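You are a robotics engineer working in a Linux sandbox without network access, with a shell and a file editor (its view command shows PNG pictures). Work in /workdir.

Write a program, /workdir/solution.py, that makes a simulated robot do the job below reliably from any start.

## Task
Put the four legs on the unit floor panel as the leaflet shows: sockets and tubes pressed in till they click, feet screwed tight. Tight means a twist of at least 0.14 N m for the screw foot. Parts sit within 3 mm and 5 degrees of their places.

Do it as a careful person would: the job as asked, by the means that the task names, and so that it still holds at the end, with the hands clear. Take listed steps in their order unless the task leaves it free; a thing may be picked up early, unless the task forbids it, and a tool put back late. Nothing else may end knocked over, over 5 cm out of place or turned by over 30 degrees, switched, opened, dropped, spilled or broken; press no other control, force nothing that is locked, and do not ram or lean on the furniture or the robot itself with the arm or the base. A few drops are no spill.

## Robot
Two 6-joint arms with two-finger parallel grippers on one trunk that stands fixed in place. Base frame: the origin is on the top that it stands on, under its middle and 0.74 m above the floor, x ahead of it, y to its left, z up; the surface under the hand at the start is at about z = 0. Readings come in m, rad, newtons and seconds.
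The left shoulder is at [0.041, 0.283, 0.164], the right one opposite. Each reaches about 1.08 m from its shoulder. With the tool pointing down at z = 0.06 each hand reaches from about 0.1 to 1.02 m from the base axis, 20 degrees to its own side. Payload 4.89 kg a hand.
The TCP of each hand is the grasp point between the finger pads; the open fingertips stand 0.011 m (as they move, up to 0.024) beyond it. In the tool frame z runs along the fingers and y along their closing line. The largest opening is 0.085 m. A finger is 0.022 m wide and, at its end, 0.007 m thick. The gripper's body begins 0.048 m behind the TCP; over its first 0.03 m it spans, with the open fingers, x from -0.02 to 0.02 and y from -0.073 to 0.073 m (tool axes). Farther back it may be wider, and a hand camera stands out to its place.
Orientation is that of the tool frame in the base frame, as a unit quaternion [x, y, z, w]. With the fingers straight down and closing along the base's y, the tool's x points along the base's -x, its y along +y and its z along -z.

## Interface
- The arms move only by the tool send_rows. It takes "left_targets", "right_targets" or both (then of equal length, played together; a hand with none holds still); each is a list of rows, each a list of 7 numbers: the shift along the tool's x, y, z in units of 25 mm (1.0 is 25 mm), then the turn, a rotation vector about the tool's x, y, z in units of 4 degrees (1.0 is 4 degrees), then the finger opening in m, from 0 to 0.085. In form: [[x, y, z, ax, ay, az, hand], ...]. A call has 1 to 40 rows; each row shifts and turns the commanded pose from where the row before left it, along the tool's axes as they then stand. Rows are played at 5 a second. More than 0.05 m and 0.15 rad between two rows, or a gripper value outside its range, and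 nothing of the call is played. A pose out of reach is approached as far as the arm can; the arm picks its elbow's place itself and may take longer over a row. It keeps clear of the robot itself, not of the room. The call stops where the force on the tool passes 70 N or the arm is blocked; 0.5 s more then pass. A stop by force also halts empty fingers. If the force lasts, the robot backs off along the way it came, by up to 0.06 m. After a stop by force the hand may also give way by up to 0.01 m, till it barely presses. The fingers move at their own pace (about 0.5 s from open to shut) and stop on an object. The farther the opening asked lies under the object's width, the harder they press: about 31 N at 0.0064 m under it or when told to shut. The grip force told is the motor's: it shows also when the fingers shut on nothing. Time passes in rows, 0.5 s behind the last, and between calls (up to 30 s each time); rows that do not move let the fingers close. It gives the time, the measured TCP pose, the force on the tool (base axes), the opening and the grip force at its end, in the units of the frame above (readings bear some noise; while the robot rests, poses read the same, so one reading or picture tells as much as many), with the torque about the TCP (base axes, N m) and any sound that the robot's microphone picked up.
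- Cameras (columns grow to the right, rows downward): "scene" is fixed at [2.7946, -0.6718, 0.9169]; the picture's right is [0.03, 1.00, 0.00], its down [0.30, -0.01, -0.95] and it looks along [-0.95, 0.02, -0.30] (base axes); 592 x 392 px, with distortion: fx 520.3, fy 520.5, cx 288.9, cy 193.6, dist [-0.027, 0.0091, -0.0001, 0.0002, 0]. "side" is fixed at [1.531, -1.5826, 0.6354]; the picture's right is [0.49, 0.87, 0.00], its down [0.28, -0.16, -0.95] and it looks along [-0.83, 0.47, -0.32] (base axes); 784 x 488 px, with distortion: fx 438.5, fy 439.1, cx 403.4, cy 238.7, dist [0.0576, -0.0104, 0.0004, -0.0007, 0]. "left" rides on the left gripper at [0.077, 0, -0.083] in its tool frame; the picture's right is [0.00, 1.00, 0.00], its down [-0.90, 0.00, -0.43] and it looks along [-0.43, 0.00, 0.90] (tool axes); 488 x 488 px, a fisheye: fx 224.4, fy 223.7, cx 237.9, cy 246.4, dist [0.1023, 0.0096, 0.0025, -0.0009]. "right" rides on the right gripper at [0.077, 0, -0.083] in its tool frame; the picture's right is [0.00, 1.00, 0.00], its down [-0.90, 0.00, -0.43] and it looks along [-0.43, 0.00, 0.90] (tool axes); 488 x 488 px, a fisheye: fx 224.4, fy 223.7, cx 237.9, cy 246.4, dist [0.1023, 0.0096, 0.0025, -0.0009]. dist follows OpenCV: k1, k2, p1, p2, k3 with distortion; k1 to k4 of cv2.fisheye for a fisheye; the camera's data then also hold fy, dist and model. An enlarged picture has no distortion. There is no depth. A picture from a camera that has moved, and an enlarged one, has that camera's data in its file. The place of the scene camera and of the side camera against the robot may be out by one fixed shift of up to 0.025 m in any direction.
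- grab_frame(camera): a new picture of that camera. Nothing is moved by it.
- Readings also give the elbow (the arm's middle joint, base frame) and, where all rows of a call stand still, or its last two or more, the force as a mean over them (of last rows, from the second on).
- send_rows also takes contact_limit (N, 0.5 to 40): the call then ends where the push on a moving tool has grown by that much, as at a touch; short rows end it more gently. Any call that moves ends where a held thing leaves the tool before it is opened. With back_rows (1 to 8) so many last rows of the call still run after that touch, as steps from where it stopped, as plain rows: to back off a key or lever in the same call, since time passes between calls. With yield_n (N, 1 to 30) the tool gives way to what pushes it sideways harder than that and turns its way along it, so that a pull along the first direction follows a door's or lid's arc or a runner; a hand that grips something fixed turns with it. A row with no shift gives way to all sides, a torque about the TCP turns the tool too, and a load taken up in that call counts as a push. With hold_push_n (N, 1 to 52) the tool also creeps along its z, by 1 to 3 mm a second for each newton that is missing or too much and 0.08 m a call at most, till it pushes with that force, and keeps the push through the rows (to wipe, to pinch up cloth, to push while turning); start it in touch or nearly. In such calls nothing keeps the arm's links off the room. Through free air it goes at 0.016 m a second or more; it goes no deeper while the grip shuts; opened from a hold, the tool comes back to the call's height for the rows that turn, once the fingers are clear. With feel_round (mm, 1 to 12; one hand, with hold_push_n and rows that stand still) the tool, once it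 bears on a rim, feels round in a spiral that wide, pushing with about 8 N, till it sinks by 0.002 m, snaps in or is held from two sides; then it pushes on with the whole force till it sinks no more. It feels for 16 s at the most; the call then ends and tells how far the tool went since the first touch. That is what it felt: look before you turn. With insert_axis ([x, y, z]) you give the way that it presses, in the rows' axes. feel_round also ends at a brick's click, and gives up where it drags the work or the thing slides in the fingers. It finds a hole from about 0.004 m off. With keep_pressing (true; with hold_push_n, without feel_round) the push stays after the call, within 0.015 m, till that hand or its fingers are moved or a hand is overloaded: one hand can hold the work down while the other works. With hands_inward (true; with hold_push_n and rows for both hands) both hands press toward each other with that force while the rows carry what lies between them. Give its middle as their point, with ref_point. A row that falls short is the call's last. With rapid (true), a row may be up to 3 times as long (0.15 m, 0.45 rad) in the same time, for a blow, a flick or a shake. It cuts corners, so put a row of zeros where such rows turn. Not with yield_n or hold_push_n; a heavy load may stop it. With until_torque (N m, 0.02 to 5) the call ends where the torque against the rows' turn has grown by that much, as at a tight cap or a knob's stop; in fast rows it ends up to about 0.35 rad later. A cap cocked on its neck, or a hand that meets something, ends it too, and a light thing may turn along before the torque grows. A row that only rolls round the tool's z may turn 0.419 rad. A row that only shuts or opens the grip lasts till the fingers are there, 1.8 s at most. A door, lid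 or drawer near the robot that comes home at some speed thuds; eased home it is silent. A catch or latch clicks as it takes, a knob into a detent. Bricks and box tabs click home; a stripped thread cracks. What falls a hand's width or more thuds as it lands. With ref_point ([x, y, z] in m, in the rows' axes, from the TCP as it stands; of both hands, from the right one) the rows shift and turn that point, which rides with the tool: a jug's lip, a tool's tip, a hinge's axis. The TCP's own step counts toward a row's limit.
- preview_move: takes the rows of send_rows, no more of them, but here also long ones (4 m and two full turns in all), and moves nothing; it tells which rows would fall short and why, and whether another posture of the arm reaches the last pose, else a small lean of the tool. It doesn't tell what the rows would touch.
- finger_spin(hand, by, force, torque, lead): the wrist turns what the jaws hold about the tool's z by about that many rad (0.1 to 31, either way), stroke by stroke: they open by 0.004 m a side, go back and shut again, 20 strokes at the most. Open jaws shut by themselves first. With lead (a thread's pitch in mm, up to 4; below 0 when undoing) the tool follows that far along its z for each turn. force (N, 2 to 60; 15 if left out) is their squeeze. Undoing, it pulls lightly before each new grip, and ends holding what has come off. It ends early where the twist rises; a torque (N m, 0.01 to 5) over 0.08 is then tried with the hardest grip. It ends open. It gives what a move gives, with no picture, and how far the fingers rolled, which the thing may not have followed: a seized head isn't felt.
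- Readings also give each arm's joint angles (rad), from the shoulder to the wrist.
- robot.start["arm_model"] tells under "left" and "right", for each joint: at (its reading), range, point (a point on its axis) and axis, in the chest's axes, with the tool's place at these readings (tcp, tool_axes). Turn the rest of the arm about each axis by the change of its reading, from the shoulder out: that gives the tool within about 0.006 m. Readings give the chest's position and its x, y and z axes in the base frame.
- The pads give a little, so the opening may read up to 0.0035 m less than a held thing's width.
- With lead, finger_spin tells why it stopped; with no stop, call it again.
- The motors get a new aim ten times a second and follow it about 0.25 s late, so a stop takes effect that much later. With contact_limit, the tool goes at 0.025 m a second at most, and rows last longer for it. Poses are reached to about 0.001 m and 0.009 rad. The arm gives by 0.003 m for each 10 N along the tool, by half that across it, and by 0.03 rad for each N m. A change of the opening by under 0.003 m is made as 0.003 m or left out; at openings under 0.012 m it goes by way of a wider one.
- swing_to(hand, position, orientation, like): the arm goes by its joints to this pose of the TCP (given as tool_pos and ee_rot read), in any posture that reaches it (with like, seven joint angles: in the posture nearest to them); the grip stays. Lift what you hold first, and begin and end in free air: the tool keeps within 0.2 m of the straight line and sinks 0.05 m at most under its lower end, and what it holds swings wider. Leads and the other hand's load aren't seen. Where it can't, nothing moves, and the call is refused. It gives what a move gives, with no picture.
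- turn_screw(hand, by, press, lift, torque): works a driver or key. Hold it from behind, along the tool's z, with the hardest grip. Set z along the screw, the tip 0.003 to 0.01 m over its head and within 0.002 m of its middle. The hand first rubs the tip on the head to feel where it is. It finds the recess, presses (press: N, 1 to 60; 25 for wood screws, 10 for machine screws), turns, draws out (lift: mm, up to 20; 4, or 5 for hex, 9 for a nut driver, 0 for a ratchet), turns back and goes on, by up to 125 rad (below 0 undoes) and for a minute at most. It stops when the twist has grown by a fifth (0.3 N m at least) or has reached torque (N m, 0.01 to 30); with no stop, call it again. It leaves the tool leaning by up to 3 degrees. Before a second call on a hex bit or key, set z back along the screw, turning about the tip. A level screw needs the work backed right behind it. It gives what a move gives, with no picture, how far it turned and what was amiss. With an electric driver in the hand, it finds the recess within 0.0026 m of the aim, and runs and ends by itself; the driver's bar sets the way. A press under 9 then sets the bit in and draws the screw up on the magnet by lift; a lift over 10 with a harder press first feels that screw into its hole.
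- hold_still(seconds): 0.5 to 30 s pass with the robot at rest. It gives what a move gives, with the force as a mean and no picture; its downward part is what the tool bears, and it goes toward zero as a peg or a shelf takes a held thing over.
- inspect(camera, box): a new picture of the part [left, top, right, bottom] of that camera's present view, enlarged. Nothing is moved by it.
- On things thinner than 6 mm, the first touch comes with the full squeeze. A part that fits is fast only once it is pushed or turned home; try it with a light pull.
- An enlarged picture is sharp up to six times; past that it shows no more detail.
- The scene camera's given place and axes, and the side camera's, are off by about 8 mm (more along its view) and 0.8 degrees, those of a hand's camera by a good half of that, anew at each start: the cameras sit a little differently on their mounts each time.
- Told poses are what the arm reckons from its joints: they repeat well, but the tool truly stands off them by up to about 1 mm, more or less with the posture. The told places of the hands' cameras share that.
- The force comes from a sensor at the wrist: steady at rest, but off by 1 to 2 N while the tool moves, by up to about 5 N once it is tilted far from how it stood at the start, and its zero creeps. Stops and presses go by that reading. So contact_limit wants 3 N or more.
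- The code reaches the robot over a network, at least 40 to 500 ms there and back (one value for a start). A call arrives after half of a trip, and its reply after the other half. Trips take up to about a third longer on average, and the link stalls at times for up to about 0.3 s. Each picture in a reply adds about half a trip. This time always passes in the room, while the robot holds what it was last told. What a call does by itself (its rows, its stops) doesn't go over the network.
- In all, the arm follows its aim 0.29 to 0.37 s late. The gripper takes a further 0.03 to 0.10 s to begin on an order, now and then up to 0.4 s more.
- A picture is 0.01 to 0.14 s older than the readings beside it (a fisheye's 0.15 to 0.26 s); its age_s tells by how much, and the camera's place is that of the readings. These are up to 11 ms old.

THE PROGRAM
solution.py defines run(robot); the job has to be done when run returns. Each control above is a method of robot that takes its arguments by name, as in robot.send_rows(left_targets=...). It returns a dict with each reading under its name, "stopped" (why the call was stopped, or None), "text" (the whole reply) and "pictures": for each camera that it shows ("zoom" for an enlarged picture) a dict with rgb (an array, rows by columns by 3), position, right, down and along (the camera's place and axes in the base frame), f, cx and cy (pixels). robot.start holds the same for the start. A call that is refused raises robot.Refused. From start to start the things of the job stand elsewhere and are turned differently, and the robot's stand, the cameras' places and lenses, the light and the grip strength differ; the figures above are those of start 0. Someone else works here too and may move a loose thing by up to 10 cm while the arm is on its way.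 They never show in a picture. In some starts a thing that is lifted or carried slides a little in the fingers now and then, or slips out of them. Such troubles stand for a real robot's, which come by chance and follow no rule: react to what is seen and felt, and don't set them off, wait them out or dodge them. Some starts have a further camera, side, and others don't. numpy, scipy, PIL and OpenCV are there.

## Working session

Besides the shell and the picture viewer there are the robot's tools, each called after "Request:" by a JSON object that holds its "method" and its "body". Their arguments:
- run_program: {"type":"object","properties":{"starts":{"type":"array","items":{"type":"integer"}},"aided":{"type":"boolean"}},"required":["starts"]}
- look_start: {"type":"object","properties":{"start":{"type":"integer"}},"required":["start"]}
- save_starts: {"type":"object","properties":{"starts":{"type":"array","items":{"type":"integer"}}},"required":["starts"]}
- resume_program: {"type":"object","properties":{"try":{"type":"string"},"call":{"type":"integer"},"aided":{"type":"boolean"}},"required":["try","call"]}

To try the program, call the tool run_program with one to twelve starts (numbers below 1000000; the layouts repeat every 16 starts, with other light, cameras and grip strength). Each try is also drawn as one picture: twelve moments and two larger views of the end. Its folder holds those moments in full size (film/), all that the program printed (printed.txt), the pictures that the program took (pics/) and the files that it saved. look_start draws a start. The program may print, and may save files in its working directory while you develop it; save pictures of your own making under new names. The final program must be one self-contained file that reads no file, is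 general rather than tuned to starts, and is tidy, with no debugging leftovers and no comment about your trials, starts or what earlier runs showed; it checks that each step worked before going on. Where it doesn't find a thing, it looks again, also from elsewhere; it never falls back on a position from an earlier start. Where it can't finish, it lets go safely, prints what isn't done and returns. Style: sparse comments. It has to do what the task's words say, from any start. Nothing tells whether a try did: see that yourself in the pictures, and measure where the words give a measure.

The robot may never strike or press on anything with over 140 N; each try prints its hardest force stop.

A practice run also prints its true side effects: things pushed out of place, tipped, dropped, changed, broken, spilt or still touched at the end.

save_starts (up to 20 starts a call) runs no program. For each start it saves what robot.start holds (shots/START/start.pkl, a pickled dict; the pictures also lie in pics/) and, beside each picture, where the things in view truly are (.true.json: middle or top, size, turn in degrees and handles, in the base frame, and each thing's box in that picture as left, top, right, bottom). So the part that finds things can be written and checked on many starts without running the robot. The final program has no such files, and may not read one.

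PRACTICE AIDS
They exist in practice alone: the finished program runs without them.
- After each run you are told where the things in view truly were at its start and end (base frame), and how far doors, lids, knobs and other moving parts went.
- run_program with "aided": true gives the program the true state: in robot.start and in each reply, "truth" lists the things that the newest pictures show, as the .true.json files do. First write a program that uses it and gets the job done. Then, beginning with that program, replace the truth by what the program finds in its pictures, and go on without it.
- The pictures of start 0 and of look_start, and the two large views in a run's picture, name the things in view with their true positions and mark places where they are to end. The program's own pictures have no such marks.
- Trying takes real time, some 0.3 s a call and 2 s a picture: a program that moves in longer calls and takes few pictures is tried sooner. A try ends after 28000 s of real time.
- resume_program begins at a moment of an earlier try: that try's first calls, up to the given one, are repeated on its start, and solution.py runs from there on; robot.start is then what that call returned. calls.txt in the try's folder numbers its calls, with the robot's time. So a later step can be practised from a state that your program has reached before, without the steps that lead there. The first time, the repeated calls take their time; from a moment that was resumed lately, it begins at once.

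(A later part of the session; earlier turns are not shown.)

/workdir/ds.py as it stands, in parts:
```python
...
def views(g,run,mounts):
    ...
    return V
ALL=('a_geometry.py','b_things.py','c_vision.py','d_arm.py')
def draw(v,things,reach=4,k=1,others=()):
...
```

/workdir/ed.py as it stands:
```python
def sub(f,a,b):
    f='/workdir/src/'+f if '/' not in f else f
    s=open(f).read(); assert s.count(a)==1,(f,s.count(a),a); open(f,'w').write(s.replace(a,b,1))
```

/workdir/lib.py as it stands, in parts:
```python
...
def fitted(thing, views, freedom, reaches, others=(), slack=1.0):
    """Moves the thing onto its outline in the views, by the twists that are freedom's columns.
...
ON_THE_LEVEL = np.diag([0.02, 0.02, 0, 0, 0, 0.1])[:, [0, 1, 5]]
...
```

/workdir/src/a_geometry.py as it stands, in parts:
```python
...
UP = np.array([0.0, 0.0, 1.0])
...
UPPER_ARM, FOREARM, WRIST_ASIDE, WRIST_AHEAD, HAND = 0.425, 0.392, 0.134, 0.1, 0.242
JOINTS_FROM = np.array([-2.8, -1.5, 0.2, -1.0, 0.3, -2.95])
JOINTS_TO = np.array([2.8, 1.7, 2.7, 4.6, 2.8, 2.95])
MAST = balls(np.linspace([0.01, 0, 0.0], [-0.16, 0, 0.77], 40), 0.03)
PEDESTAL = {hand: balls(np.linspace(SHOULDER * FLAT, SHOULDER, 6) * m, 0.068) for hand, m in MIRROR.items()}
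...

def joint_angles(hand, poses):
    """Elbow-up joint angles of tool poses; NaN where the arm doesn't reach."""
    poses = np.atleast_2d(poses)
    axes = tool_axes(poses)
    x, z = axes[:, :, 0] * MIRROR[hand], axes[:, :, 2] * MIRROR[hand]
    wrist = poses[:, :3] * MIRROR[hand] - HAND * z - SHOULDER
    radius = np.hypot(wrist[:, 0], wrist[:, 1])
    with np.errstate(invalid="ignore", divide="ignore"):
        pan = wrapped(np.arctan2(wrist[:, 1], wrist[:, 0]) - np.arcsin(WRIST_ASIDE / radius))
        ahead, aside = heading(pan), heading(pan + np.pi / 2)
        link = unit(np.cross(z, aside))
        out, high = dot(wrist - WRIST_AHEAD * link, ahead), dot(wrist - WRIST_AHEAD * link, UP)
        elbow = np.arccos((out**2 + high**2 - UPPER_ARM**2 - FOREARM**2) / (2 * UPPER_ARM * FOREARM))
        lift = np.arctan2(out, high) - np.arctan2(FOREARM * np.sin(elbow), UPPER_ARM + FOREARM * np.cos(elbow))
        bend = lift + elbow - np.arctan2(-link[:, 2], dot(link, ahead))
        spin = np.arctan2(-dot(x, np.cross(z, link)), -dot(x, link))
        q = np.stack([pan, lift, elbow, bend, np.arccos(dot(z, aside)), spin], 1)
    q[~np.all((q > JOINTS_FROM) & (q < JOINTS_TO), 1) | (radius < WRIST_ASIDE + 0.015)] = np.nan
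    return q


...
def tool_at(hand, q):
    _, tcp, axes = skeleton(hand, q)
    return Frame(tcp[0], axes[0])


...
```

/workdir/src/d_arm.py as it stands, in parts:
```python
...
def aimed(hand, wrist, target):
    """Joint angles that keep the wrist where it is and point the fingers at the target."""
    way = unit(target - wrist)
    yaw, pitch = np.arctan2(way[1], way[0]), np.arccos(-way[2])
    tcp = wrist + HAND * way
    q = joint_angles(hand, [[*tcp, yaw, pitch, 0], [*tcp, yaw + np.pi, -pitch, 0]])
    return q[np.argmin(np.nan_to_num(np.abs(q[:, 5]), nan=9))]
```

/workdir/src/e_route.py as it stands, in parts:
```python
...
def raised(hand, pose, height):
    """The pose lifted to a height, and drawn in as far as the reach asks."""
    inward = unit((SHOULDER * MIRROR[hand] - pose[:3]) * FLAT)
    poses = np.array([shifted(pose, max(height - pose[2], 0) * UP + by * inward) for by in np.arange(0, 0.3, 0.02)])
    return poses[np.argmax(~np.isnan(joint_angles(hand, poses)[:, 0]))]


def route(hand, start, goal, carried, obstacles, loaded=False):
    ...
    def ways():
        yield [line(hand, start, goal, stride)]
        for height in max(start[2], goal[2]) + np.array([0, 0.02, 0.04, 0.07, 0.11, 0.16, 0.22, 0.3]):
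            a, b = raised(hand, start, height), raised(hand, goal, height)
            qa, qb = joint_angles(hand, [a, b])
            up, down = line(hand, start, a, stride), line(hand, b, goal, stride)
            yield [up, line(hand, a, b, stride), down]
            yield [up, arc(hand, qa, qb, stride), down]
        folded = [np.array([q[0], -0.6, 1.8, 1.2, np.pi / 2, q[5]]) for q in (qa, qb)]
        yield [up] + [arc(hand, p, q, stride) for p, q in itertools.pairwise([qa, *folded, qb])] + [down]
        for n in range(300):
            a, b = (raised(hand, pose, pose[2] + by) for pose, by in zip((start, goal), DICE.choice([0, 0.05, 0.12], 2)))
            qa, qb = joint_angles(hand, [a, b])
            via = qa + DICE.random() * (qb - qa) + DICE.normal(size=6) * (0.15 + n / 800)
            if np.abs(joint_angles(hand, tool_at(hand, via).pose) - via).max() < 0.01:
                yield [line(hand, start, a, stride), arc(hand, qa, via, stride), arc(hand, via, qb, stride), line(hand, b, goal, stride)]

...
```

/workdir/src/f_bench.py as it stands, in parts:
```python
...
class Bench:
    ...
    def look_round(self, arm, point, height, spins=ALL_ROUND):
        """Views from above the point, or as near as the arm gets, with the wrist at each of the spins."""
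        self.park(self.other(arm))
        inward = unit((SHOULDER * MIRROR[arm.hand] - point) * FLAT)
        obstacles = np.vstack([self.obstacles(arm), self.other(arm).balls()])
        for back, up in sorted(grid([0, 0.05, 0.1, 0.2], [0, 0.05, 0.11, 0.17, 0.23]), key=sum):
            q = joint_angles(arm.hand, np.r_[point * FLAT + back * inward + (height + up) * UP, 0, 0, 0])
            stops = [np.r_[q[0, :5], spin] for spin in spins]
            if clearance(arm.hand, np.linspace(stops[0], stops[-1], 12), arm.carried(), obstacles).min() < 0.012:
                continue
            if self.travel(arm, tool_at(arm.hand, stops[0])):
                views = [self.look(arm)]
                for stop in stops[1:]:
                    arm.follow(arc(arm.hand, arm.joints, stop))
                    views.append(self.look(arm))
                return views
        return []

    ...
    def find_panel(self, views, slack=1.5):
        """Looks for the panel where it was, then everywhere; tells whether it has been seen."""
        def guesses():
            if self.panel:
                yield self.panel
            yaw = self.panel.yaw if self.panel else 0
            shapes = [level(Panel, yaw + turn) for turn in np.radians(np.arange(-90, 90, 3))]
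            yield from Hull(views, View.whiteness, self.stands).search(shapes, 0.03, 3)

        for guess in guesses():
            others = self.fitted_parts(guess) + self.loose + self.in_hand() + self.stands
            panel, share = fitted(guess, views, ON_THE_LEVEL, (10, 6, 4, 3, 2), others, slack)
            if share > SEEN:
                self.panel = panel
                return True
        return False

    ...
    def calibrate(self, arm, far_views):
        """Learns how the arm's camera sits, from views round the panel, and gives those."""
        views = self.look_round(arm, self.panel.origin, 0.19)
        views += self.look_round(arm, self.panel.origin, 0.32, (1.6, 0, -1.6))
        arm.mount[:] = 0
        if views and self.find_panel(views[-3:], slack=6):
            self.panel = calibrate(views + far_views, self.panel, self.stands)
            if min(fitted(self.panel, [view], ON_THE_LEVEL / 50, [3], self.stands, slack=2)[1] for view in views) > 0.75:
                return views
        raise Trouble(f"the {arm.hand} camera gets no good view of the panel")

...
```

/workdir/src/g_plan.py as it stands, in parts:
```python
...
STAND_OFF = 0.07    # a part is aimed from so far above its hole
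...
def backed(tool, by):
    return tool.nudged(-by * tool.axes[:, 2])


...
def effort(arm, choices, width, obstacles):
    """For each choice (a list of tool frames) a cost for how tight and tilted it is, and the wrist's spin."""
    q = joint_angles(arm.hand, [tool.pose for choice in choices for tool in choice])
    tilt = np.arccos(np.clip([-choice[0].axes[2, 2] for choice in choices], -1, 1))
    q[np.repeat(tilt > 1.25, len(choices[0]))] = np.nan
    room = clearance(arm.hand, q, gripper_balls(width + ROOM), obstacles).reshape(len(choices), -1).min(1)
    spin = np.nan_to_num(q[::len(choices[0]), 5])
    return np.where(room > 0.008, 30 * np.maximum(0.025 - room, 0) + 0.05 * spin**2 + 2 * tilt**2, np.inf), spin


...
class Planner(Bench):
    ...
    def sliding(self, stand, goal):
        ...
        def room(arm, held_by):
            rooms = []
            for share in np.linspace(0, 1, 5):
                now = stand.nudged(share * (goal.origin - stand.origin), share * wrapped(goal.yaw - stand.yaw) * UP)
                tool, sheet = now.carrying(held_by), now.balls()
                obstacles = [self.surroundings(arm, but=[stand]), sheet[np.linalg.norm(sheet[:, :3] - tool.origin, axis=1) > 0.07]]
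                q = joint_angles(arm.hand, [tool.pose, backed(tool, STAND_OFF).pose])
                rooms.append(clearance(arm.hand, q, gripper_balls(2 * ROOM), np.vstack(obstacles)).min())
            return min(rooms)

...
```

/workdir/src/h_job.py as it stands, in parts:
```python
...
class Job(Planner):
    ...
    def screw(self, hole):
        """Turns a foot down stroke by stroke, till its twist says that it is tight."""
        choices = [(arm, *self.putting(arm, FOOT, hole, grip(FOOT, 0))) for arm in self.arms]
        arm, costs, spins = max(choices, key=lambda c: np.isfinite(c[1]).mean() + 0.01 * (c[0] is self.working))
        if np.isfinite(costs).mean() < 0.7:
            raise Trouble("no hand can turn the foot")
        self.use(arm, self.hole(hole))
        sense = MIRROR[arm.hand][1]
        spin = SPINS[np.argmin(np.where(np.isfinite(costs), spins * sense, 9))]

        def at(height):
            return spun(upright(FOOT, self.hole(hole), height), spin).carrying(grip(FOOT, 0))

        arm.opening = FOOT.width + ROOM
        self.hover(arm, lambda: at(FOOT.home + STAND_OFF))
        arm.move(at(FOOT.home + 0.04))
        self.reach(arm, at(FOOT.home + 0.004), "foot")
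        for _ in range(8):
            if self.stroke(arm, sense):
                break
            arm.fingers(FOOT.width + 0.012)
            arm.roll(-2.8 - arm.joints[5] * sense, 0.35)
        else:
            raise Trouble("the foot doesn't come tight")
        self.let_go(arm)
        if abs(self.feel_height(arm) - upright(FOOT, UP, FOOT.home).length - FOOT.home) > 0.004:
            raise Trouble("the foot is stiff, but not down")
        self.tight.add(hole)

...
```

```bash
cd /workdir; grep -v '^\[[0-9]* [0-9]*s\]    ' runs/020_start0/printed.txt | cut -c1-200 | tail -n 60; ls runs/020_start0/step_*| tail -n 12; cat lay.py | head -30
```

```text
[178 312s] find_stands [(array([ 0.2976, -0.3345]), 142.4)]
[200 354s] calibrate right [ 2.  -1.9 -1.   2.1 -1.2  6.6] views 7
[222 394s] >> the left camera gets no good view of the panel
[252 445s] find_stands [(array([ 0.2976, -0.3345]), 142.4)]
[274 486s] calibrate right [ 2.1 -1.7 -1.   2.6 -1.4  6.4] views 7
[296 526s] >> the left camera gets no good view of the panel
[326 577s] find_stands [(array([ 0.2973, -0.3348]), 142.5)]
[348 618s] calibrate right [ 1.9 -1.7 -0.9  2.7 -1.2  6.5] views 7
[370 658s] calibrate left [ 5.3  2.1  1.1 -5.1 -1.8  0.3] views 7
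[370 658s] follow_stands [(array([ 0.2978, -0.3338]), 142.3)]
[370 658s] find_parts missing [0, 0, 0] []
[371 671s] slide 0 [ 0.4292 -0.4581  0.    ]
[377 702s] follow_stands [(array([ 0.2978, -0.3338]), 142.3)]
[396 742s] follow_stands [(array([ 0.4286, -0.4567]), 142.3)]
[396 742s] pick socket [ 0.806  -0.4097  0.032 ] right spin 345 lean -0 hole 0 cost 0.54
[408 771s] hold err [ 0.4 -0.  -0.2] 
[414 784s] pick socket [ 0.7312 -0.4634  0.032 ] right spin 345 lean -0 hole 3 cost 0.26
[425 804s] hold err [-0.3 -0.1 -0.4] 
[432 817s] pick socket [ 0.6731 -0.3825  0.032 ] right spin 0 lean -0 hole 2 cost 0.30
[442 836s] hold err [-0.7 -1.2 -0.4] 
[449 850s] pick socket [ 0.7477 -0.3288  0.032 ] right spin 0 lean -0 hole 1 cost 0.31
[459 868s] hold err [-0.9 -0.5 -0.4] 
[465 881s] pick tube [0.4274 0.1245 0.059 ] right spin 45 lean -0 hole 1 cost 0.06
[475 897s] hold err [-1.1 -0.9  0. ] 
[481 911s] pick tube [ 0.8297 -0.2722  0.059 ] right spin 0 lean -0 hole 0 cost 0.10
[492 930s] hold err [-1.3 -0.7 -0.3] 
[498 943s] pick tube [0.3568 0.1952 0.059 ] right spin 60 lean -0 hole 2 cost 0.21
[509 963s] hold err [ 0.1 -0.5  0.5] 
[515 977s] pick tube [ 0.8885 -0.3539  0.059 ] right spin 0 lean -0 hole 3 cost 0.43
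[526 998s] hold err [-1.2 -0.3  0.6] 
[533 1012s] pick foot [0.2222 0.0606 0.037 ] right spin 60 lean -0 hole 2 cost 0.12
[543 1031s] hold err [ 0.3 -0.5 -0.1] 
[548 1040s] screw hole 2
[599 1151s] stroke tight Tz=0.26
[604 1161s] feel_height 0.1421
[604 1161s] pick foot [0.2872 0.1256 0.037 ] left spin 330 lean -0 hole 1 cost 0.16
[614 1179s] hold err [-0.3  0.3  0.7] 
[619 1189s] screw hole 1
[666 1292s] stroke tight Tz=0.24
[671 1302s] feel_height 0.1421
[671 1302s] pick foot [ 0.2928 -0.01    0.037 ] left spin 270 lean -0 hole 3 cost 0.27
[682 1323s] hold err [-0.9  2.   0.2] 
[687 1333s] screw hole 3
[740 1445s] stroke tight Tz=0.26
[745 1455s] feel_height 0.1420
[745 1455s] pick foot [0.3579 0.055  0.037 ] left spin 330 lean -0 hole 0 cost 0.25
[756 1475s] hold err [-1.2  1.5  0.3] 
[761 1485s] screw hole 0
[765 1493s] >> out of the left arm's reach
[766 1495s] >> out of the left arm's reach
[767 1496s] >> out of the left arm's reach
[768 1497s] >> out of the left arm's reach
[769 1498s] >> out of the left arm's reach
[770 1500s] >> out of the left arm's reach
[771 1501s] >> out of the left arm's reach
[772 1502s] >> out of the left arm's reach
[772 1502s] slide 0 [ 0.2978 -0.3338  0.    ]
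[772 1502s] >> no free way for the left arm
[772 1502s] >> ['feet not tight: 1', 'leaflets not put back: 1']
[772 1502s] end
runs/020_start0/step_0604.pkl
runs/020_start0/step_0619.pkl
runs/020_start0/step_0671.pkl
runs/020_start0/step_0687.pkl
runs/020_start0/step_0745.pkl
runs/020_start0/step_0761.pkl
runs/020_start0/step_0765.pkl
runs/020_start0/step_0766.pkl
runs/020_start0/step_0767.pkl
runs/020_start0/step_0768.pkl
runs/020_start0/step_0769.pkl
runs/020_start0/step_0770.pkl
import json,glob,re,numpy as np
from t4 import T_all
import pickle,os
def layouts():
    if os.path.exists('/workdir/lay.pkl'): return pickle.load(open('/workdir/lay.pkl','rb'))
    L={s:T_all(s) for s in range(16)}
    for f in glob.glob('/workdir/runs/01[345]_*/pics/*.true.json'):
        s=int(re.search(r'start(\d+)',f).group(1))%16
        for t in json.load(open(f))['things']:
            if 'yaw' in t and not any(t['name']==u['name'] and np.linalg.norm(np.subtract(t['centre'],u['centre']))<.02 for u in L[s]): L[s].append(t)
    pickle.dump(L,open('/workdir/lay.pkl','wb'));return L
```

View /workdir/start0/pics/000_side.png

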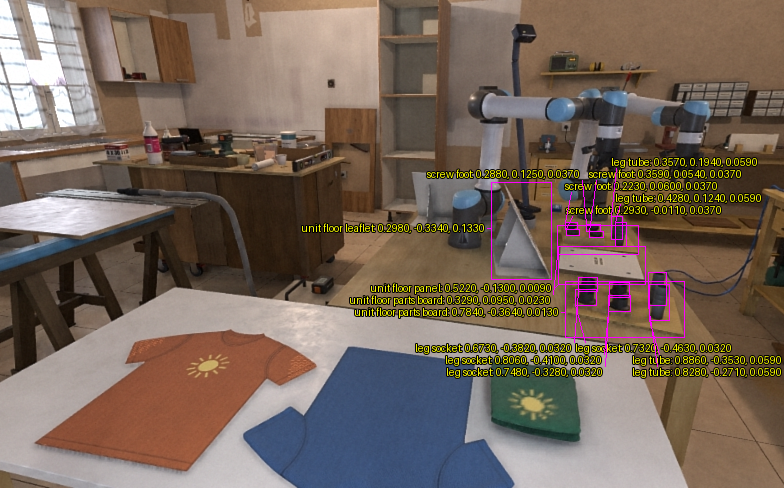

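```bash
cd /workdir; cat ed.py tp1.py; python3 - <<'E'
from ed import sub
sub('a_geometry.py','''JOINTS_FROM = np.array([-2.8, -1.5, 0.2, -1.0, 0.3, -2.95])
JOINTS_TO = np.array([2.8, 1.7, 2.7, 4.6, 2.8, 2.95])
''','''JOINTS_FROM = np.array([-2.9, -1.6, 0.1, -1.1, 0.2, -3.02])
JOINTS_TO = np.array([2.9, 1.8, 2.82, 4.7, 2.9, 3.02])
SPARE = np.array([0.1, 0.1, 0.2, 0.1, 0.1, 0.08])   # plans keep so far from those ends
''')
sub('a_geometry.py','''def joint_angles(hand, poses):
''','''def joint_angles(hand, poses, spare=False):
''')
sub('a_geometry.py','''    q[~np.all((q > JOINTS_FROM) & (q < JOINTS_TO), 1) | (radius < WRIST_ASIDE + 0.015)] = np.nan
''','''    within = np.all((q > JOINTS_FROM + spare * SPARE) & (q < JOINTS_TO - spare * SPARE), 1)
    q[~within | (radius < WRIST_ASIDE + 0.007 + 0.01 * spare)] = np.nan
''')
sub('d_arm.py','''[*tcp, yaw + np.pi, -pitch, 0]])''','''[*tcp, yaw + np.pi, -pitch, 0]], spare=True)''')
sub('e_route.py','''np.isnan(joint_angles(hand, poses)[:, 0]))]''','''np.isnan(joint_angles(hand, poses, spare=True)[:, 0]))]''')
sub('e_route.py','''tool_at(hand, via).pose) - via)''','''tool_at(hand, via).pose, spare=True) - via)''')
sub('f_bench.py','''(height + up) * UP, 0, 0, 0])''','''(height + up) * UP, 0, 0, 0], spare=True)''')
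sub('g_plan.py','''for tool in choice])
''','''for tool in choice], spare=True)
''')
sub('g_plan.py','''backed(tool, STAND_OFF).pose])''','''backed(tool, STAND_OFF).pose], spare=True)''')
sub('g_plan.py','''    spin = np.nan_to_num(q[::len(choices[0]), 5])
    return np.where(room > 0.008, 30 * np.maximum(0.025 - room, 0) + 0.05 * spin**2 + 2 * tilt**2, np.inf), spin
''','''    elbow, spin = np.nan_to_num(q[::len(choices[0]), [2, 5]].T)
    costs = 30 * np.maximum(0.025 - room, 0) + np.maximum(0.9 - elbow, 0) + 0.05 * spin**2 + 2 * tilt**2
    return np.where(room > 0.008, costs, np.inf), spin
''')
sub('g_plan.py','''a cost for how tight and tilted it is''','''a cost for how tight, far and tilted it is''')
sub('h_job.py','''key=lambda c: np.isfinite(c[1]).mean() + 0.01 * (c[0] is self.working))''','''key=lambda c: 0.2 * (c[0] is self.working) - np.minimum(c[1], 5).mean())''')
sub('f_bench.py','''panel, share = fitted(guess, views, ON_THE_LEVEL, (10, 6, 4, 3, 2), others, slack)''','''panel, share = fitted(guess, views, ON_THE_LEVEL, np.maximum((10, 6, 4, 3, 2), round(slack)), others, slack)''')
sub('f_bench.py','''        if views and self.find_panel(views[-3:], slack=6):
''','''        if views:
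            self.find_panel(views[-3:], slack=6)
''')
E
./mk.sh dbg; time python3 tp1.py 2>&1 | cut -c1-220
```

```text
def sub(f,a,b):
    f='/workdir/src/'+f if '/' not in f else f
    s=open(f).read(); assert s.count(a)==1,(f,s.count(a),a); open(f,'w').write(s.replace(a,b,1))
import numpy as np,time,sys
from lib import *
from lay import layouts
def fake(s):
    L=layouts()[s]
    J=Job.__new__(Job);J.legs=[[],[],[],[]];J.failed_grips=[];J.working=None;J.arms=[]
    for h,pk in(('left',0),('right',1)):
        a=Arm.__new__(Arm);a.hand=h;a.held=None;a.opening=a.width=0.085;J.arms.append(a)
    mk=lambda cls,u:level(cls,np.radians(u['yaw'])).nudged(np.array(u['centre'])*FLAT)
    J.panel=[mk(Panel,u) for u in L if u['name']=='unit floor panel'][0]
    J.stands=[mk(Stand,u) for u in L if u['name']=='unit floor leaflet']+([level(Stand,np.pi).nudged(np.array([.146,.168,0]))] if s==11 else [])
    J.loose=[upright(k,np.array(u['centre']),k.stored) for u in L for k in KINDS if k.name in u['name']]
    for a in J.arms:
        for p in PARKS*MIRROR[a.hand]:
            q=joint_angles(a.hand,np.r_[p,0,0,0])
            if clearance(a.hand,q,gripper_balls(.085),J.obstacles(a))[0]>0.004: break
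        a.joints=q[0];a.parked=a.balls();a.tool=Frame(p,tool_axes(np.zeros(6)))
    return J
if __name__=='__main__':
  for s in map(int,sys.argv[1:]) if sys.argv[1:] else range(16):
    J=fake(s);t=time.time();out=[]
    n=len(J.loose)
    if not all(p.arm for p in J.plans(SOCKET)):
        r=J.making_room();out.append(str(r and (J.stands[0].local(r[1].origin).round(2),J.sliding(J.stands[0],r[1])[0].hand)))
        if r: J.stands[r[0]]=r[1]
    for k in KINDS:
        for p in J.plans(k):
            out.append(f"{p.arm.hand[0]}{np.degrees(p.lean):+.0f}" if p.arm else 'XXX')
        J.loose=[p for p in J.loose if p.kind is not k]
        for l in J.legs: l.append(k)
        out.append('|')
    sys.stdout.write(f"{s} n={n} {' '.join(out)} {time.time()-t:.1f}\n")
1385
0 n=12 (array([-0.18,  0.02,  0.  ]), 'left') r-0 r-0 r-0 r-0 | r-0 r-0 r-0 l-0 | r-0 r-0 r-0 r-0 | 16.3
1 n=12 r+15 r-0 l+35 l+15 | l-35 r-0 l+15 l-0 | r-0 r-0 r-0 r-0 | 7.3
2 n=12 (array([-0.09,  0.01,  0.  ]), 'left') r-0 r-0 r-0 r-0 | r-0 r-0 r-0 l-0 | r-0 r-0 r-0 r-0 | 6.0
3 n=12 r+25 r-0 l+35 l+15 | l-35 r-0 l+15 r-0 | r-0 r-0 r-0 r-0 | 7.2
4 n=12 r+25 r-0 l-45 r+15 | l-45 r-0 l+15 l-0 | r-0 r-0 r-0 r-0 | 8.8
5 n=12 l-45 l+15 l+35 l+15 | l+45 l-0 l+15 r-0 | r-0 r-0 r-0 r-0 | 9.1
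6 n=12 l-45 r-15 l-45 l+15 | l+45 r-0 l+25 r-0 | r-0 r-0 r-0 r-0 | 9.3
7 n=12 l+35 l+15 l+35 l+15 | l-35 l-0 l+15 l-0 | r-0 r-0 l-0 r-0 | 7.4
8 n=12 l-45 l+15 l-45 l+15 | l+45 l-0 l+15 l-0 | l-0 r-0 l-0 l-0 | 9.2
9 n=12 r-0 r-0 r-0 r-0 | r+15 l-0 l-0 l-0 | l-15 l-25 l-0 l-15 | 3.4
10 n=12 r-0 l-0 r-0 l-0 | r+15 l-0 l-0 l-0 | l-15 l-25 l-0 l-15 | 3.5
11 n=12 r-0 r-0 r-0 r-0 | r+15 r+25 r-0 l+15 | r-0 r-0 r-0 l-0 | 2.5
12 n=12 l+25 l+15 l+25 l+15 | l-25 l-0 l+15 l-0 | l-0 r-0 l-0 l-0 | 5.3
13 n=12 r-0 r-0 r-0 l-0 | l-0 l-0 l-0 l-0 | l-15 l-25 l-0 l-15 | 2.6
14 n=12 (array([-0.18,  0.02,  0.  ]), 'left') r-0 r-0 r-0 r-0 | r-0 r-0 r-0 l-0 | r-0 r-0 r-0 r-0 | 13.4
15 n=12 r-0 r-0 r-0 r-0 | r+15 l-0 l-0 l-0 | l-15 l-25 l-0 l-15 | 3.4
real	1m55.300s
user	1m54.107s
sys	0m1.368s
```

Request:
{"method": "run_program", "body": {"starts": [2,6,8,14], "aided": true}}

```text
start 2: the program ran to its end; ended at 1151 s after 566 calls; force stops 0; side effects: none; picture: runs/021_start2/film.png
truly, at the start (base frame, m): unit floor panel middle [0.502, -0.163, 0.009], turned 147.0 degrees; leg socket middle [0.731, -0.441, 0.032], turned 132.0 degrees; leg tube middle [0.871, -0.313, 0.059], turned 132.0 degrees; screw foot middle [0.293, -0.011, 0.037], turned 135.0 degrees; leg socket middle [0.664, -0.367, 0.032], turned 132.0 degrees; leg tube middle [0.428, 0.124, 0.059], turned 135.0 degrees; screw foot middle [0.223, 0.06, 0.037], turned 135.0 degrees; leg socket middle [0.799, -0.379, 0.032], turned 132.0 degrees; leg tube middle [0.804, -0.239, 0.059], turned 132.0 degrees; screw foot middle [0.359, 0.054, 0.037], turned 135.0 degrees; leg socket middle [0.732, -0.305, 0.032], turned 132.0 degrees; leg tube middle [0.357, 0.194, 0.059], turned 135.0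 degrees; screw foot middle [0.288, 0.125, 0.037], turned 135.0 degrees; unit floor leaflet middle [0.332, -0.453, 0.133], turned 133.0 degrees; unit floor parts board middle [0.329, 0.095, 0.023], turned 135.0 degrees; unit floor parts board middle [0.771, -0.337, 0.013], turned 132.0 degrees
truly, at the end (base frame, m): unit floor panel middle [0.502, -0.166, 0.009], turned 147.0 degrees; leg socket middle [0.525, -0.296, 0.027], turned 146.0 degrees; leg tube middle [0.525, -0.296, 0.074], turned 133.0 degrees; screw foot middle [0.525, -0.296, 0.116], turned 101.0 degrees; leg socket middle [0.375, -0.197, 0.027], turned 161.0 degrees; leg tube middle [0.375, -0.197, 0.074], turned 98.0 degrees; screw foot middle [0.375, -0.197, 0.116], turned 97.0 degrees; leg socket middle [0.629, -0.137, 0.027], turned 148.0 degrees; leg tube middle [0.629, -0.137, 0.074], turned 147.0 degrees; screw foot middle [0.629, -0.137, 0.116], turned 109.0 degrees; leg socket middle [0.479, -0.038, 0.027], turned 162.0 degrees; leg tube middle [0.479, -0.038, 0.074], turned 104.0 degrees; screw foot middle [0.479, -0.038, 0.116], turned 112.0 degrees
truly, parts that move: brown spares box left lid wing turns from 90 (shut) to 0 (open) degrees: 0 at the start, 0 to 0 on the way, 0 at the end; brown spares box tuck flap turns from 90 (shut) to 0 (open) degrees: -0 at the start, -0 to -0 on the way, -0 at the end
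0531  
[356 743s]    r hold=4 unti=0.08 p=[ 0.3737 -0.1948  0.1368] F=[-0.4  0.9 -0.4] Tz=-0.14 w=0.0536 the torque grew by the amount asked; 
[376 764s] stroke tight Tz=0.2
[380 772s]    r cont=4 p=[ 0.3739 -0.1948  0.1646] F=[-0.4 -0.2  0.6] Tz=-0.03 w=0.0197 the force on the tool changed by as  
[381 774s] feel_height 0.1420
[381 774s] pick foot [0.3579 0.0539 0.037 ] right spin 45 lean -0 hole 0 cost 0.22
[392 794s] hold err [-0.5 -0.3  0. ] 
[395 802s]    r cont=5 p=[ 0.6295 -0.136   0.16  ] F=[ 1.1 -0.6  0.3] Tz=-0.02 w=0.0539 the force on the tool changed by as  
[397 805s] screw hole 0
[406 827s]    r hold=4 unti=0.08 p=[ 0.6292 -0.1369  0.1484] F=[ 2.7 -0.6  0.7] Tz=0.0 w=0.0531  
[414 850s]    r hold=4 unti=0.08 p=[ 0.6292 -0.1365  0.1446] F=[-2.4 -0.8  6.5] Tz=0.02 w=0.0536  
[425 879s]    r hold=4 unti=0.08 p=[ 0.6294 -0.1359  0.1401] F=[-1.1  3.3  2.8] Tz=-0.01 w=0.0536  
[433 896s]    r hold=4 unti=0.08 p=[ 0.6285 -0.1366  0.1371] F=[0.  0.2 0.1] Tz=-0.14 w=0.0531 the torque grew by the amount asked; 
[459 923s] stroke tight Tz=0.15
[463 931s]    r cont=4 p=[ 0.6287 -0.1366  0.1646] F=[0.3 0.1 0.9] Tz=-0.03 w=0.02 the force on the tool changed by as  
[464 932s] feel_height 0.1420
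[464 932s] pick foot [ 0.2928 -0.0112  0.037 ] right spin 45 lean -0 hole 3 cost 0.27
[475 954s] hold err [-1.3 -0.2  0.1] 
[478 959s]    r cont=5 p=[ 0.5247 -0.2955  0.1767] F=[ 0.1  0.2 -1. ] Tz=-0.02 w=0.0539 the force on the tool changed by as  
[479 961s]    r hold=8 p=[ 0.5246 -0.2954  0.1614] F=[-1.9  2.1  0.6] Tz=-0.03 w=0.0539  
[481 964s] screw hole 3
[490 989s]    r hold=4 unti=0.08 p=[ 0.5256 -0.2952  0.1477] F=[-3.   4.4  5.7] Tz=-0.01 w=0.0531  
[498 1009s]    r hold=4 unti=0.08 p=[ 0.5252 -0.2958  0.143 ] F=[1.2 2.7 2.6] Tz=0.01 w=0.0536  
[506 1033s]    r hold=4 unti=0.08 p=[ 0.5248 -0.2961  0.1386] F=[-1.  -0.5  5.4] Tz=-0.01 w=0.0536  
[514 1056s]    r hold=4 unti=0.08 p=[ 0.5249 -0.2961  0.1351] F=[ 0.4 -0.1  0.2] Tz=-0.09 w=0.0531 the torque grew by the amount asked; 
[534 1077s] stroke tight Tz=0.16
[538 1085s]    r cont=4 p=[ 0.5256 -0.2961  0.1647] F=[-0.8 -0.6  0.7] Tz=-0.02 w=0.02 the force on the tool changed by as  
[539 1086s] feel_height 0.1421
[539 1086s] slide 0 [ 0.3312 -0.4536  0.    ]
[545 1107s] follow_stands [(array([ 0.3819, -0.5271]), 133.1)]
[549 1118s]    l cont=15 p=[ 0.1588 -0.3418  0.2543] F=[ 1.9 -2.3 -0.3] Tz=0.1 w=0.0029  
[564 1143s] follow_stands [(array([ 0.3303, -0.4545]), 133.3)]
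[566 1151s] >> done
[566 1151s] end

start 6: the program ran to its end; ended at 984 s after 500 calls; force stops 0; side effects: none; picture: runs/021_start6/film.png
truly, at the start (base frame, m): unit floor panel middle [0.518, -0.094, 0.009], turned 136.0 degrees; leg socket middle [0.738, -0.381, 0.032], turned 132.0 degrees; leg tube middle [0.879, -0.253, 0.059], turned 132.0 degrees; screw foot middle [0.316, 0.05, 0.037], turned 139.0 degrees; leg socket middle [0.671, -0.307, 0.032], turned 132.0 degrees; leg tube middle [0.442, 0.193, 0.059], turned 139.0 degrees; screw foot middle [0.241, 0.116, 0.037], turned 139.0 degrees; leg socket middle [0.806, -0.319, 0.032], turned 132.0 degrees; leg tube middle [0.812, -0.179, 0.059], turned 132.0 degrees; screw foot middle [0.377, 0.119, 0.037], turned 139.0 degrees; leg socket middle [0.739, -0.245, 0.032], turned 132.0 degrees; leg tube middle [0.366, 0.259, 0.059], turned 139.0 degrees; screw foot middle [0.302, 0.185, 0.037], turned 139.0 degrees; unit floor leaflet middle [0.295, -0.324, 0.133], turned 124.0 degrees; unit floor parts board middle [0.779, -0.277, 0.013], turned 132.0 degrees; unit floor parts board middle [0.345, 0.158, 0.023], turned 139.0 degrees
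truly, at the end (base frame, m): unit floor panel middle [0.521, -0.099, 0.009], turned 136.0 degrees; leg socket middle [0.518, -0.231, 0.027], turned 42.0 degrees; leg tube middle [0.651, -0.095, 0.074], turned 162.0 degrees; screw foot middle [0.518, -0.231, 0.116], turned 149.0 degrees; leg socket middle [0.389, -0.105, 0.027], turned 133.0 degrees; leg tube middle [0.522, 0.031, 0.074], turned 123.0 degrees; screw foot middle [0.389, -0.105, 0.116], turned 133.0 degrees; leg socket middle [0.651, -0.095, 0.027], turned 147.0 degrees; leg tube middle [0.518, -0.231, 0.074], turned 117.0 degrees; screw foot middle [0.651, -0.095, 0.116], turned 132.0 degrees; leg socket middle [0.522, 0.031, 0.027], turned 147.0 degrees; leg tube middle [0.389, -0.105, 0.074], turned 95.0 degrees; screw foot middle [0.522, 0.031, 0.116], turned 129.0 degrees
truly, parts that move: brown spares box left lid wing turns from 90 (shut) to 0 (open) degrees: 0 at the start, 0 to 0 on the way, 0 at the end
ld=4 unti=0.08 p=[ 0.3866 -0.1037  0.1487] F=[-0.4  0.2  2.9] Tz=0.04 w=0.0536  
[320 630s]    l hold=4 unti=0.08 p=[ 0.3867 -0.1036  0.1448] F=[-0.2 -0.1  3.3] Tz=0.04 w=0.0528  
[328 649s]    l hold=4 unti=0.08 p=[ 0.3868 -0.1037  0.1413] F=[-0.5 -0.8  3.8] Tz=0.05 w=0.0531  
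[336 668s]    l hold=4 unti=0.08 p=[ 0.3864 -0.1031  0.1381] F=[ 0.5 -0.7  0.7] Tz=-0.1 w=0.0536 the torque grew by the amount asked; 
[353 684s] stroke tight Tz=0.23
[357 692s]    l cont=4 p=[ 0.3862 -0.1033  0.1649] F=[ 0.3 -0.6  1.3] Tz=0.02 w=0.0195 the force on the tool changed by as  
[358 694s] feel_height 0.1423
[358 694s] pick foot [0.3779 0.1186 0.037 ] left spin 0 lean -0 hole 0 cost 0.26
[369 714s] hold err [ 0.7 -0.   0.9] 
[372 721s]    l cont=5 p=[ 0.649  -0.0936  0.1599] F=[-0.4 -0.1  1.1] Tz=0.01 w=0.0541 the force on the tool changed by as  
[374 724s] screw hole 0
[383 748s]    l hold=4 unti=0.08 p=[ 0.651  -0.0947  0.1482] F=[ 3.6 -0.9  2.8] Tz=0.05 w=0.0528  
[391 771s]    l hold=4 unti=0.08 p=[ 0.6498 -0.0952  0.1439] F=[ 0.  -0.3  3.7] Tz=0.05 w=0.0536  
[399 794s]    l hold=4 unti=0.08 p=[ 0.6499 -0.095   0.1397] F=[-0.3 -0.3  3.5] Tz=0.05 w=0.0536  
[407 813s]    l hold=4 unti=0.08 p=[ 0.6501 -0.0951  0.1362] F=[ 0.6 -0.9  1.5] Tz=-0.1 w=0.0531 the torque grew by the amount asked; 
[427 832s] stroke tight Tz=0.2
[431 840s]    l cont=4 p=[ 0.6498 -0.0956  0.1648] F=[ 0.7 -1.   1.3] Tz=0.01 w=0.0195 the force on the tool changed by as  
[432 841s] feel_height 0.1422
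[432 841s] pick foot [0.3172 0.0497 0.037 ] left spin 315 lean -0 hole 3 cost 0.24
[443 862s] hold err [ 0.5 -0.4 -0.4] 
[446 868s]    l cont=5 p=[ 0.5172 -0.23    0.1581] F=[-0.4 -0.3  0.7] Tz=0.01 w=0.0536 the force on the tool changed by as  
[448 871s] screw hole 3
[457 894s]    l hold=4 unti=0.08 p=[ 0.5199 -0.2306  0.1479] F=[ 1.9 -2.5  3.6] Tz=0.05 w=0.0536  
[465 914s]    l hold=4 unti=0.08 p=[ 0.5179 -0.231   0.1433] F=[ 0.2 -0.1  3.6] Tz=0.05 w=0.0536  
[473 936s]    l hold=4 unti=0.08 p=[ 0.5181 -0.2307  0.1389] F=[-0.1 -0.5  3.7] Tz=0.04 w=0.0531  
[481 954s]    l hold=4 unti=0.08 p=[ 0.5179 -0.2308  0.1355] F=[ 0.3 -0.7  1.1] Tz=-0.14 w=0.0531 the torque grew by the amount asked; 
[492 964s] stroke tight Tz=0.22
[496 972s]    l cont=4 p=[ 0.5181 -0.2309  0.165 ] F=[ 0.1 -1.1  1.3] Tz=0.03 w=0.0195 the force on the tool changed by as  
[497 974s] feel_height 0.1424
[499 978s]    l cont=10 p=[ 0.5175 -0.231   0.2544] F=[ 0.6 -0.3 -0.1] Tz=0.0 w=0.0416  
[500 984s] >> done
[500 984s] end

start 8: the program ran to its end; ended at 1035 s after 503 calls; force stops 0; side effects: none; picture: runs/021_start8/film.png
truly, at the start (base frame, m): unit floor panel middle [0.543, -0.056, 0.009], turned 134.0 degrees; leg socket middle [0.742, -0.381, 0.032], turned 138.0 degrees; leg tube middle [0.87, -0.24, 0.059], turned 138.0 degrees; screw foot middle [0.31, 0.046, 0.037], turned 133.0 degrees; leg socket middle [0.668, -0.314, 0.032], turned 138.0 degrees; leg tube middle [0.448, 0.176, 0.059], turned 133.0 degrees; screw foot middle [0.242, 0.118, 0.037], turned 133.0 degrees; leg socket middle [0.804, -0.313, 0.032], turned 138.0 degrees; leg tube middle [0.795, -0.173, 0.059], turned 138.0 degrees; screw foot middle [0.377, 0.109, 0.037],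 turned 133.0 degrees; leg socket middle [0.73, -0.246, 0.032], turned 138.0 degrees; leg tube middle [0.379, 0.249, 0.059], turned 133.0 degrees; screw foot middle [0.308, 0.181, 0.037], turned 133.0 degrees; unit floor leaflet middle [0.254, -0.283, 0.133], turned 140.0 degrees; unit floor parts board middle [0.348, 0.151, 0.023], turned 133.0 degrees
truly, at the end (base frame, m): unit floor panel middle [0.541, -0.059, 0.009], turned 134.0 degrees; leg socket middle [0.534, -0.191, 0.027], turned 48.0 degrees; leg tube middle [0.534, -0.191, 0.074], turned 122.0 degrees; screw foot middle [0.534, -0.191, 0.116], turned 123.0 degrees; leg socket middle [0.409, -0.061, 0.027], turned 137.0 degrees; leg tube middle [0.409, -0.061, 0.074], turned 103.0 degrees; screw foot middle [0.409, -0.061, 0.116], turned 123.0 degrees; leg socket middle [0.671, -0.059, 0.027], turned 152.0 degrees; leg tube middle [0.671, -0.059, 0.074], turned 139.0 degrees; screw foot middle [0.671, -0.059, 0.116], turned 144.0 degrees; leg socket middle [0.546, 0.071, 0.027], turned 153.0 degrees; leg tube middle [0.546, 0.071, 0.074], turned 119.0 degrees; screw foot middle [0.546, 0.071, 0.116], turned 138.0 degrees
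truly, parts that move: brown spares box tuck flap turns from 90 (shut) to 0 (open) degrees: -0 at the start, -0 to -0 on the way, -0 at the end
66s]    l hold=4 unti=0.08 p=[0.5461 0.0738 0.1445] F=[-1.3  3.9  5.3] Tz=0.05 w=0.0537  
[324 686s]    l hold=4 unti=0.08 p=[0.546  0.0738 0.1399] F=[-0.7  5.3  3.7] Tz=0.02 w=0.0528  
[332 705s]    l hold=4 unti=0.08 p=[0.5454 0.0736 0.1363] F=[-0.8 -0.2 -0.2] Tz=-0.18 w=0.0531 the torque grew by the amount asked; 
[346 719s] stroke tight Tz=0.23
[350 728s]    l cont=4 p=[0.5457 0.0732 0.1645] F=[-0.8  0.1  0.3] Tz=0.0 w=0.0204 the force on the tool changed by as  
[351 729s] feel_height 0.1419
[351 729s] pick foot [0.3102 0.045  0.037 ] left spin 345 lean -0 hole 3 cost 0.24
[362 749s] hold err [-1.7  0.6  0.1] 
[365 754s]    l cont=5 p=[ 0.5343 -0.1888  0.1768] F=[-1.5  0.9 -2.1] Tz=0.01 w=0.0531 the force on the tool changed by as  
[366 756s]    l hold=8 p=[ 0.5343 -0.1884  0.16  ] F=[-2.6  2.1  3.7] Tz=-0.01 w=0.0531  
[368 759s] screw hole 3
[377 782s]    l hold=4 unti=0.08 p=[ 0.5372 -0.1893  0.1482] F=[ 2.1 -1.1  1.7] Tz=0.01 w=0.0537  
[385 803s]    l hold=4 unti=0.08 p=[ 0.5356 -0.1896  0.1436] F=[-3.6  2.1  4.3] Tz=0.03 w=0.0537  
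[393 828s]    l hold=4 unti=0.08 p=[ 0.5364 -0.1897  0.139 ] F=[-1.3  1.2  4. ] Tz=0.03 w=0.0528  
[401 848s]    l hold=4 unti=0.08 p=[ 0.536  -0.1897  0.1348] F=[-0.7  0.2 -0.3] Tz=-0.11 w=0.0531 the torque grew by the amount asked; 
[424 871s] stroke tight Tz=0.22
[428 879s]    l cont=4 p=[ 0.5354 -0.1895  0.1645] F=[-0.7  0.8  0.2] Tz=-0.02 w=0.0201 the force on the tool changed by as  
[429 881s] feel_height 0.1419
[429 881s] pick foot [0.3769 0.1082 0.037 ] left spin 330 lean -0 hole 0 cost 0.23
[440 901s] hold err [-0.3 -0.2  0.4] 
[443 908s]    l cont=5 p=[ 0.6711 -0.0569  0.16  ] F=[ 0.3 -0.1  0.9] Tz=-0.02 w=0.0537 the force on the tool changed by as  
[445 911s] screw hole 0
[454 934s]    l hold=4 unti=0.08 p=[ 0.6725 -0.0587  0.1489] F=[2.3 2.2 2.6] Tz=0.0 w=0.0537  
[462 955s]    l hold=4 unti=0.08 p=[ 0.6712 -0.0592  0.1441] F=[-1.   0.8  2.6] Tz=0.02 w=0.0537  
[470 980s]    l hold=4 unti=0.08 p=[ 0.6708 -0.0587  0.1386] F=[-0.9  1.1  2.4] Tz=0.03 w=0.0528  
[478 998s]    l hold=4 unti=0.08 p=[ 0.6709 -0.0589  0.1344] F=[-0.5  0.4 -0.7] Tz=-0.11 w=0.0531 the torque grew by the amount asked; 
[495 1015s] stroke tight Tz=0.2
[499 1024s]    l cont=4 p=[ 0.6709 -0.0587  0.1645] F=[-0.1 -0.1  0.7] Tz=-0.01 w=0.0201 the force on the tool changed by as  
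[500 1025s] feel_height 0.1419
[502 1029s]    l cont=10 p=[ 0.6707 -0.0587  0.2534] F=[-0.3  0.8 -1.6] Tz=-0.02 w=0.042  
[503 1035s] >> done
[503 1035s] end

start 14: the program ran to its end; ended at 1074 s after 555 calls; force stops 0; side effects: none; picture: runs/021_start14/film.png
truly, at the start (base frame, m): unit floor panel middle [0.55, -0.099, 0.009], turned 126.0 degrees; leg socket middle [0.731, -0.444, 0.032], turned 134.0 degrees; leg tube middle [0.869, -0.313, 0.059], turned 134.0 degrees; screw foot middle [0.294, -0.003, 0.037], turned 138.0 degrees; leg socket middle [0.662, -0.371, 0.032], turned 134.0 degrees; leg tube middle [0.422, 0.137, 0.059], turned 138.0 degrees; screw foot middle [0.221, 0.064, 0.037], turned 138.0 degrees; leg socket middle [0.798, -0.38, 0.032], turned 134.0 degrees; leg tube middle [0.799, -0.24, 0.059], turned 134.0 degrees; screw foot middle [0.356, 0.065, 0.037], turned 138.0 degrees; leg socket middle [0.729, -0.308, 0.032], turned 134.0 degrees; leg tube middle [0.348, 0.205, 0.059], turned 138.0 degrees; screw foot middle [0.282, 0.132, 0.037], turned 138.0 degrees; unit floor leaflet middle [0.286, -0.357, 0.133], turned 121.0 degrees; unit floor parts board middle [0.769, -0.339, 0.013], turned 134.0 degrees; unit floor parts board middle [0.325, 0.104, 0.023], turned 138.0 degrees
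truly, at the end (base frame, m): unit floor panel middle [0.549, -0.102, 0.009], turned 126.0 degrees; leg socket middle [0.524, -0.231, 0.027], turned 148.0 degrees; leg tube middle [0.678, -0.12, 0.074], turned 149.0 degrees; screw foot middle [0.524, -0.231, 0.116], turned 98.0 degrees; leg socket middle [0.419, -0.086, 0.027], turned 164.0 degrees; leg tube middle [0.573, 0.026, 0.074], turned 123.0 degrees; screw foot middle [0.419, -0.086, 0.116], turned 119.0 degrees; leg socket middle [0.678, -0.12, 0.027], turned 149.0 degrees; leg tube middle [0.524, -0.231, 0.074], turned 134.0 degrees; screw foot middle [0.678, -0.12, 0.116], turned 117.0 degrees; leg socket middle [0.573, 0.026, 0.027], turned 164.0 degrees; leg tube middle [0.419, -0.086, 0.074], turned 107.0 degrees; screw foot middle [0.573, 0.026, 0.116], turned 117.0 degrees
truly, parts that move: brown spares box left lid wing turns from 90 (shut) to 0 (open) degrees: 0 at the start, 0 to 0 on the way, 0 at the end; brown spares box tuck flap turns from 90 (shut) to 0 (open) degrees: -0 at the start, -0 to -0 on the way, -0 at the end
5] Tz=0.03 w=0.0527  
[347 679s]    r hold=4 unti=0.08 p=[0.5717 0.0279 0.1396] F=[1.3 3.5 2.4] Tz=0.04 w=0.0532  
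[355 698s]    r hold=4 unti=0.08 p=[0.5717 0.0278 0.1362] F=[-0.2 -0.2  0.9] Tz=-0.07 w=0.0535 the torque grew by the amount asked; 
[375 716s] stroke tight Tz=0.21
[379 724s]    r cont=4 p=[0.5717 0.0276 0.1638] F=[ 0.6 -0.3  0.6] Tz=0.02 w=0.02 the force on the tool changed by as  
[380 725s] feel_height 0.1412
[380 725s] pick foot [ 0.2946 -0.0042  0.037 ] right spin 45 lean -0 hole 3 cost 0.21
[391 744s] hold err [ 0.4  0.  -0.1] 
[394 751s]    r cont=5 p=[ 0.5245 -0.2294  0.1595] F=[ 0.1 -0.1  0.6] Tz=0.01 w=0.054 the force on the tool changed by as  
[396 754s] screw hole 3
[405 779s]    r hold=4 unti=0.08 p=[ 0.5251 -0.2294  0.1489] F=[1.  3.  1.8] Tz=0.03 w=0.0535  
[413 798s]    r hold=4 unti=0.08 p=[ 0.5246 -0.2302  0.1446] F=[-0.4 -0.1  3.5] Tz=0.03 w=0.0535  
[421 818s]    r hold=4 unti=0.08 p=[ 0.5242 -0.2307  0.1402] F=[-1.  -0.6  2.7] Tz=0.04 w=0.0532  
[429 837s]    r hold=4 unti=0.08 p=[ 0.5244 -0.2302  0.1368] F=[ 0.1 -0.3  0.3] Tz=-0.08 w=0.0527 the torque grew by the amount asked; 
[452 858s] stroke tight Tz=0.26
[456 866s]    r cont=4 p=[ 0.524  -0.2304  0.1638] F=[ 0.3 -0.6  0.8] Tz=0.03 w=0.02 the force on the tool changed by as  
[457 867s] feel_height 0.1412
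[457 867s] pick foot [0.3566 0.0641 0.037 ] right spin 45 lean -0 hole 0 cost 0.27
[467 885s] hold err [0.2 0.2 0.1] 
[470 892s]    r cont=5 p=[ 0.6775 -0.1184  0.1598] F=[-0.2 -0.4  0. ] Tz=0.02 w=0.054 the force on the tool changed by as  
[472 894s] screw hole 0
[481 921s]    r hold=4 unti=0.08 p=[ 0.6786 -0.118   0.1483] F=[0.6 1.5 1.7] Tz=0.03 w=0.0535  
[489 944s]    r hold=4 unti=0.08 p=[ 0.6782 -0.119   0.1439] F=[-4.  -0.5  4.1] Tz=0.04 w=0.0535  
[497 964s]    r hold=4 unti=0.08 p=[ 0.6783 -0.1189  0.1404] F=[-3.  -0.3  3.3] Tz=0.03 w=0.0532  
[505 984s]    r hold=4 unti=0.08 p=[ 0.6775 -0.1191  0.1378] F=[-0.6 -0.2  1. ] Tz=-0.09 w=0.0532 the torque grew by the amount asked; 
[522 999s] stroke tight Tz=0.22
[526 1008s]    r cont=4 p=[ 0.6773 -0.119   0.1639] F=[-0.5 -0.2  0.5] Tz=0.02 w=0.02 the force on the tool changed by as  
[527 1009s] feel_height 0.1413
[527 1009s] slide 0 [ 0.2867 -0.3591  0.    ]
[533 1028s] follow_stands [(array([ 0.3656, -0.5246]), 121.5)]
[537 1042s]    l cont=15 p=[ 0.1433 -0.2196  0.2579] F=[ 0.7 -3.1  4.1] Tz=-0.07 w=0.0027  
[553 1067s] follow_stands [(array([ 0.2858, -0.362 ]), 120.7)]
[555 1074s] >> done
[555 1074s] end
```

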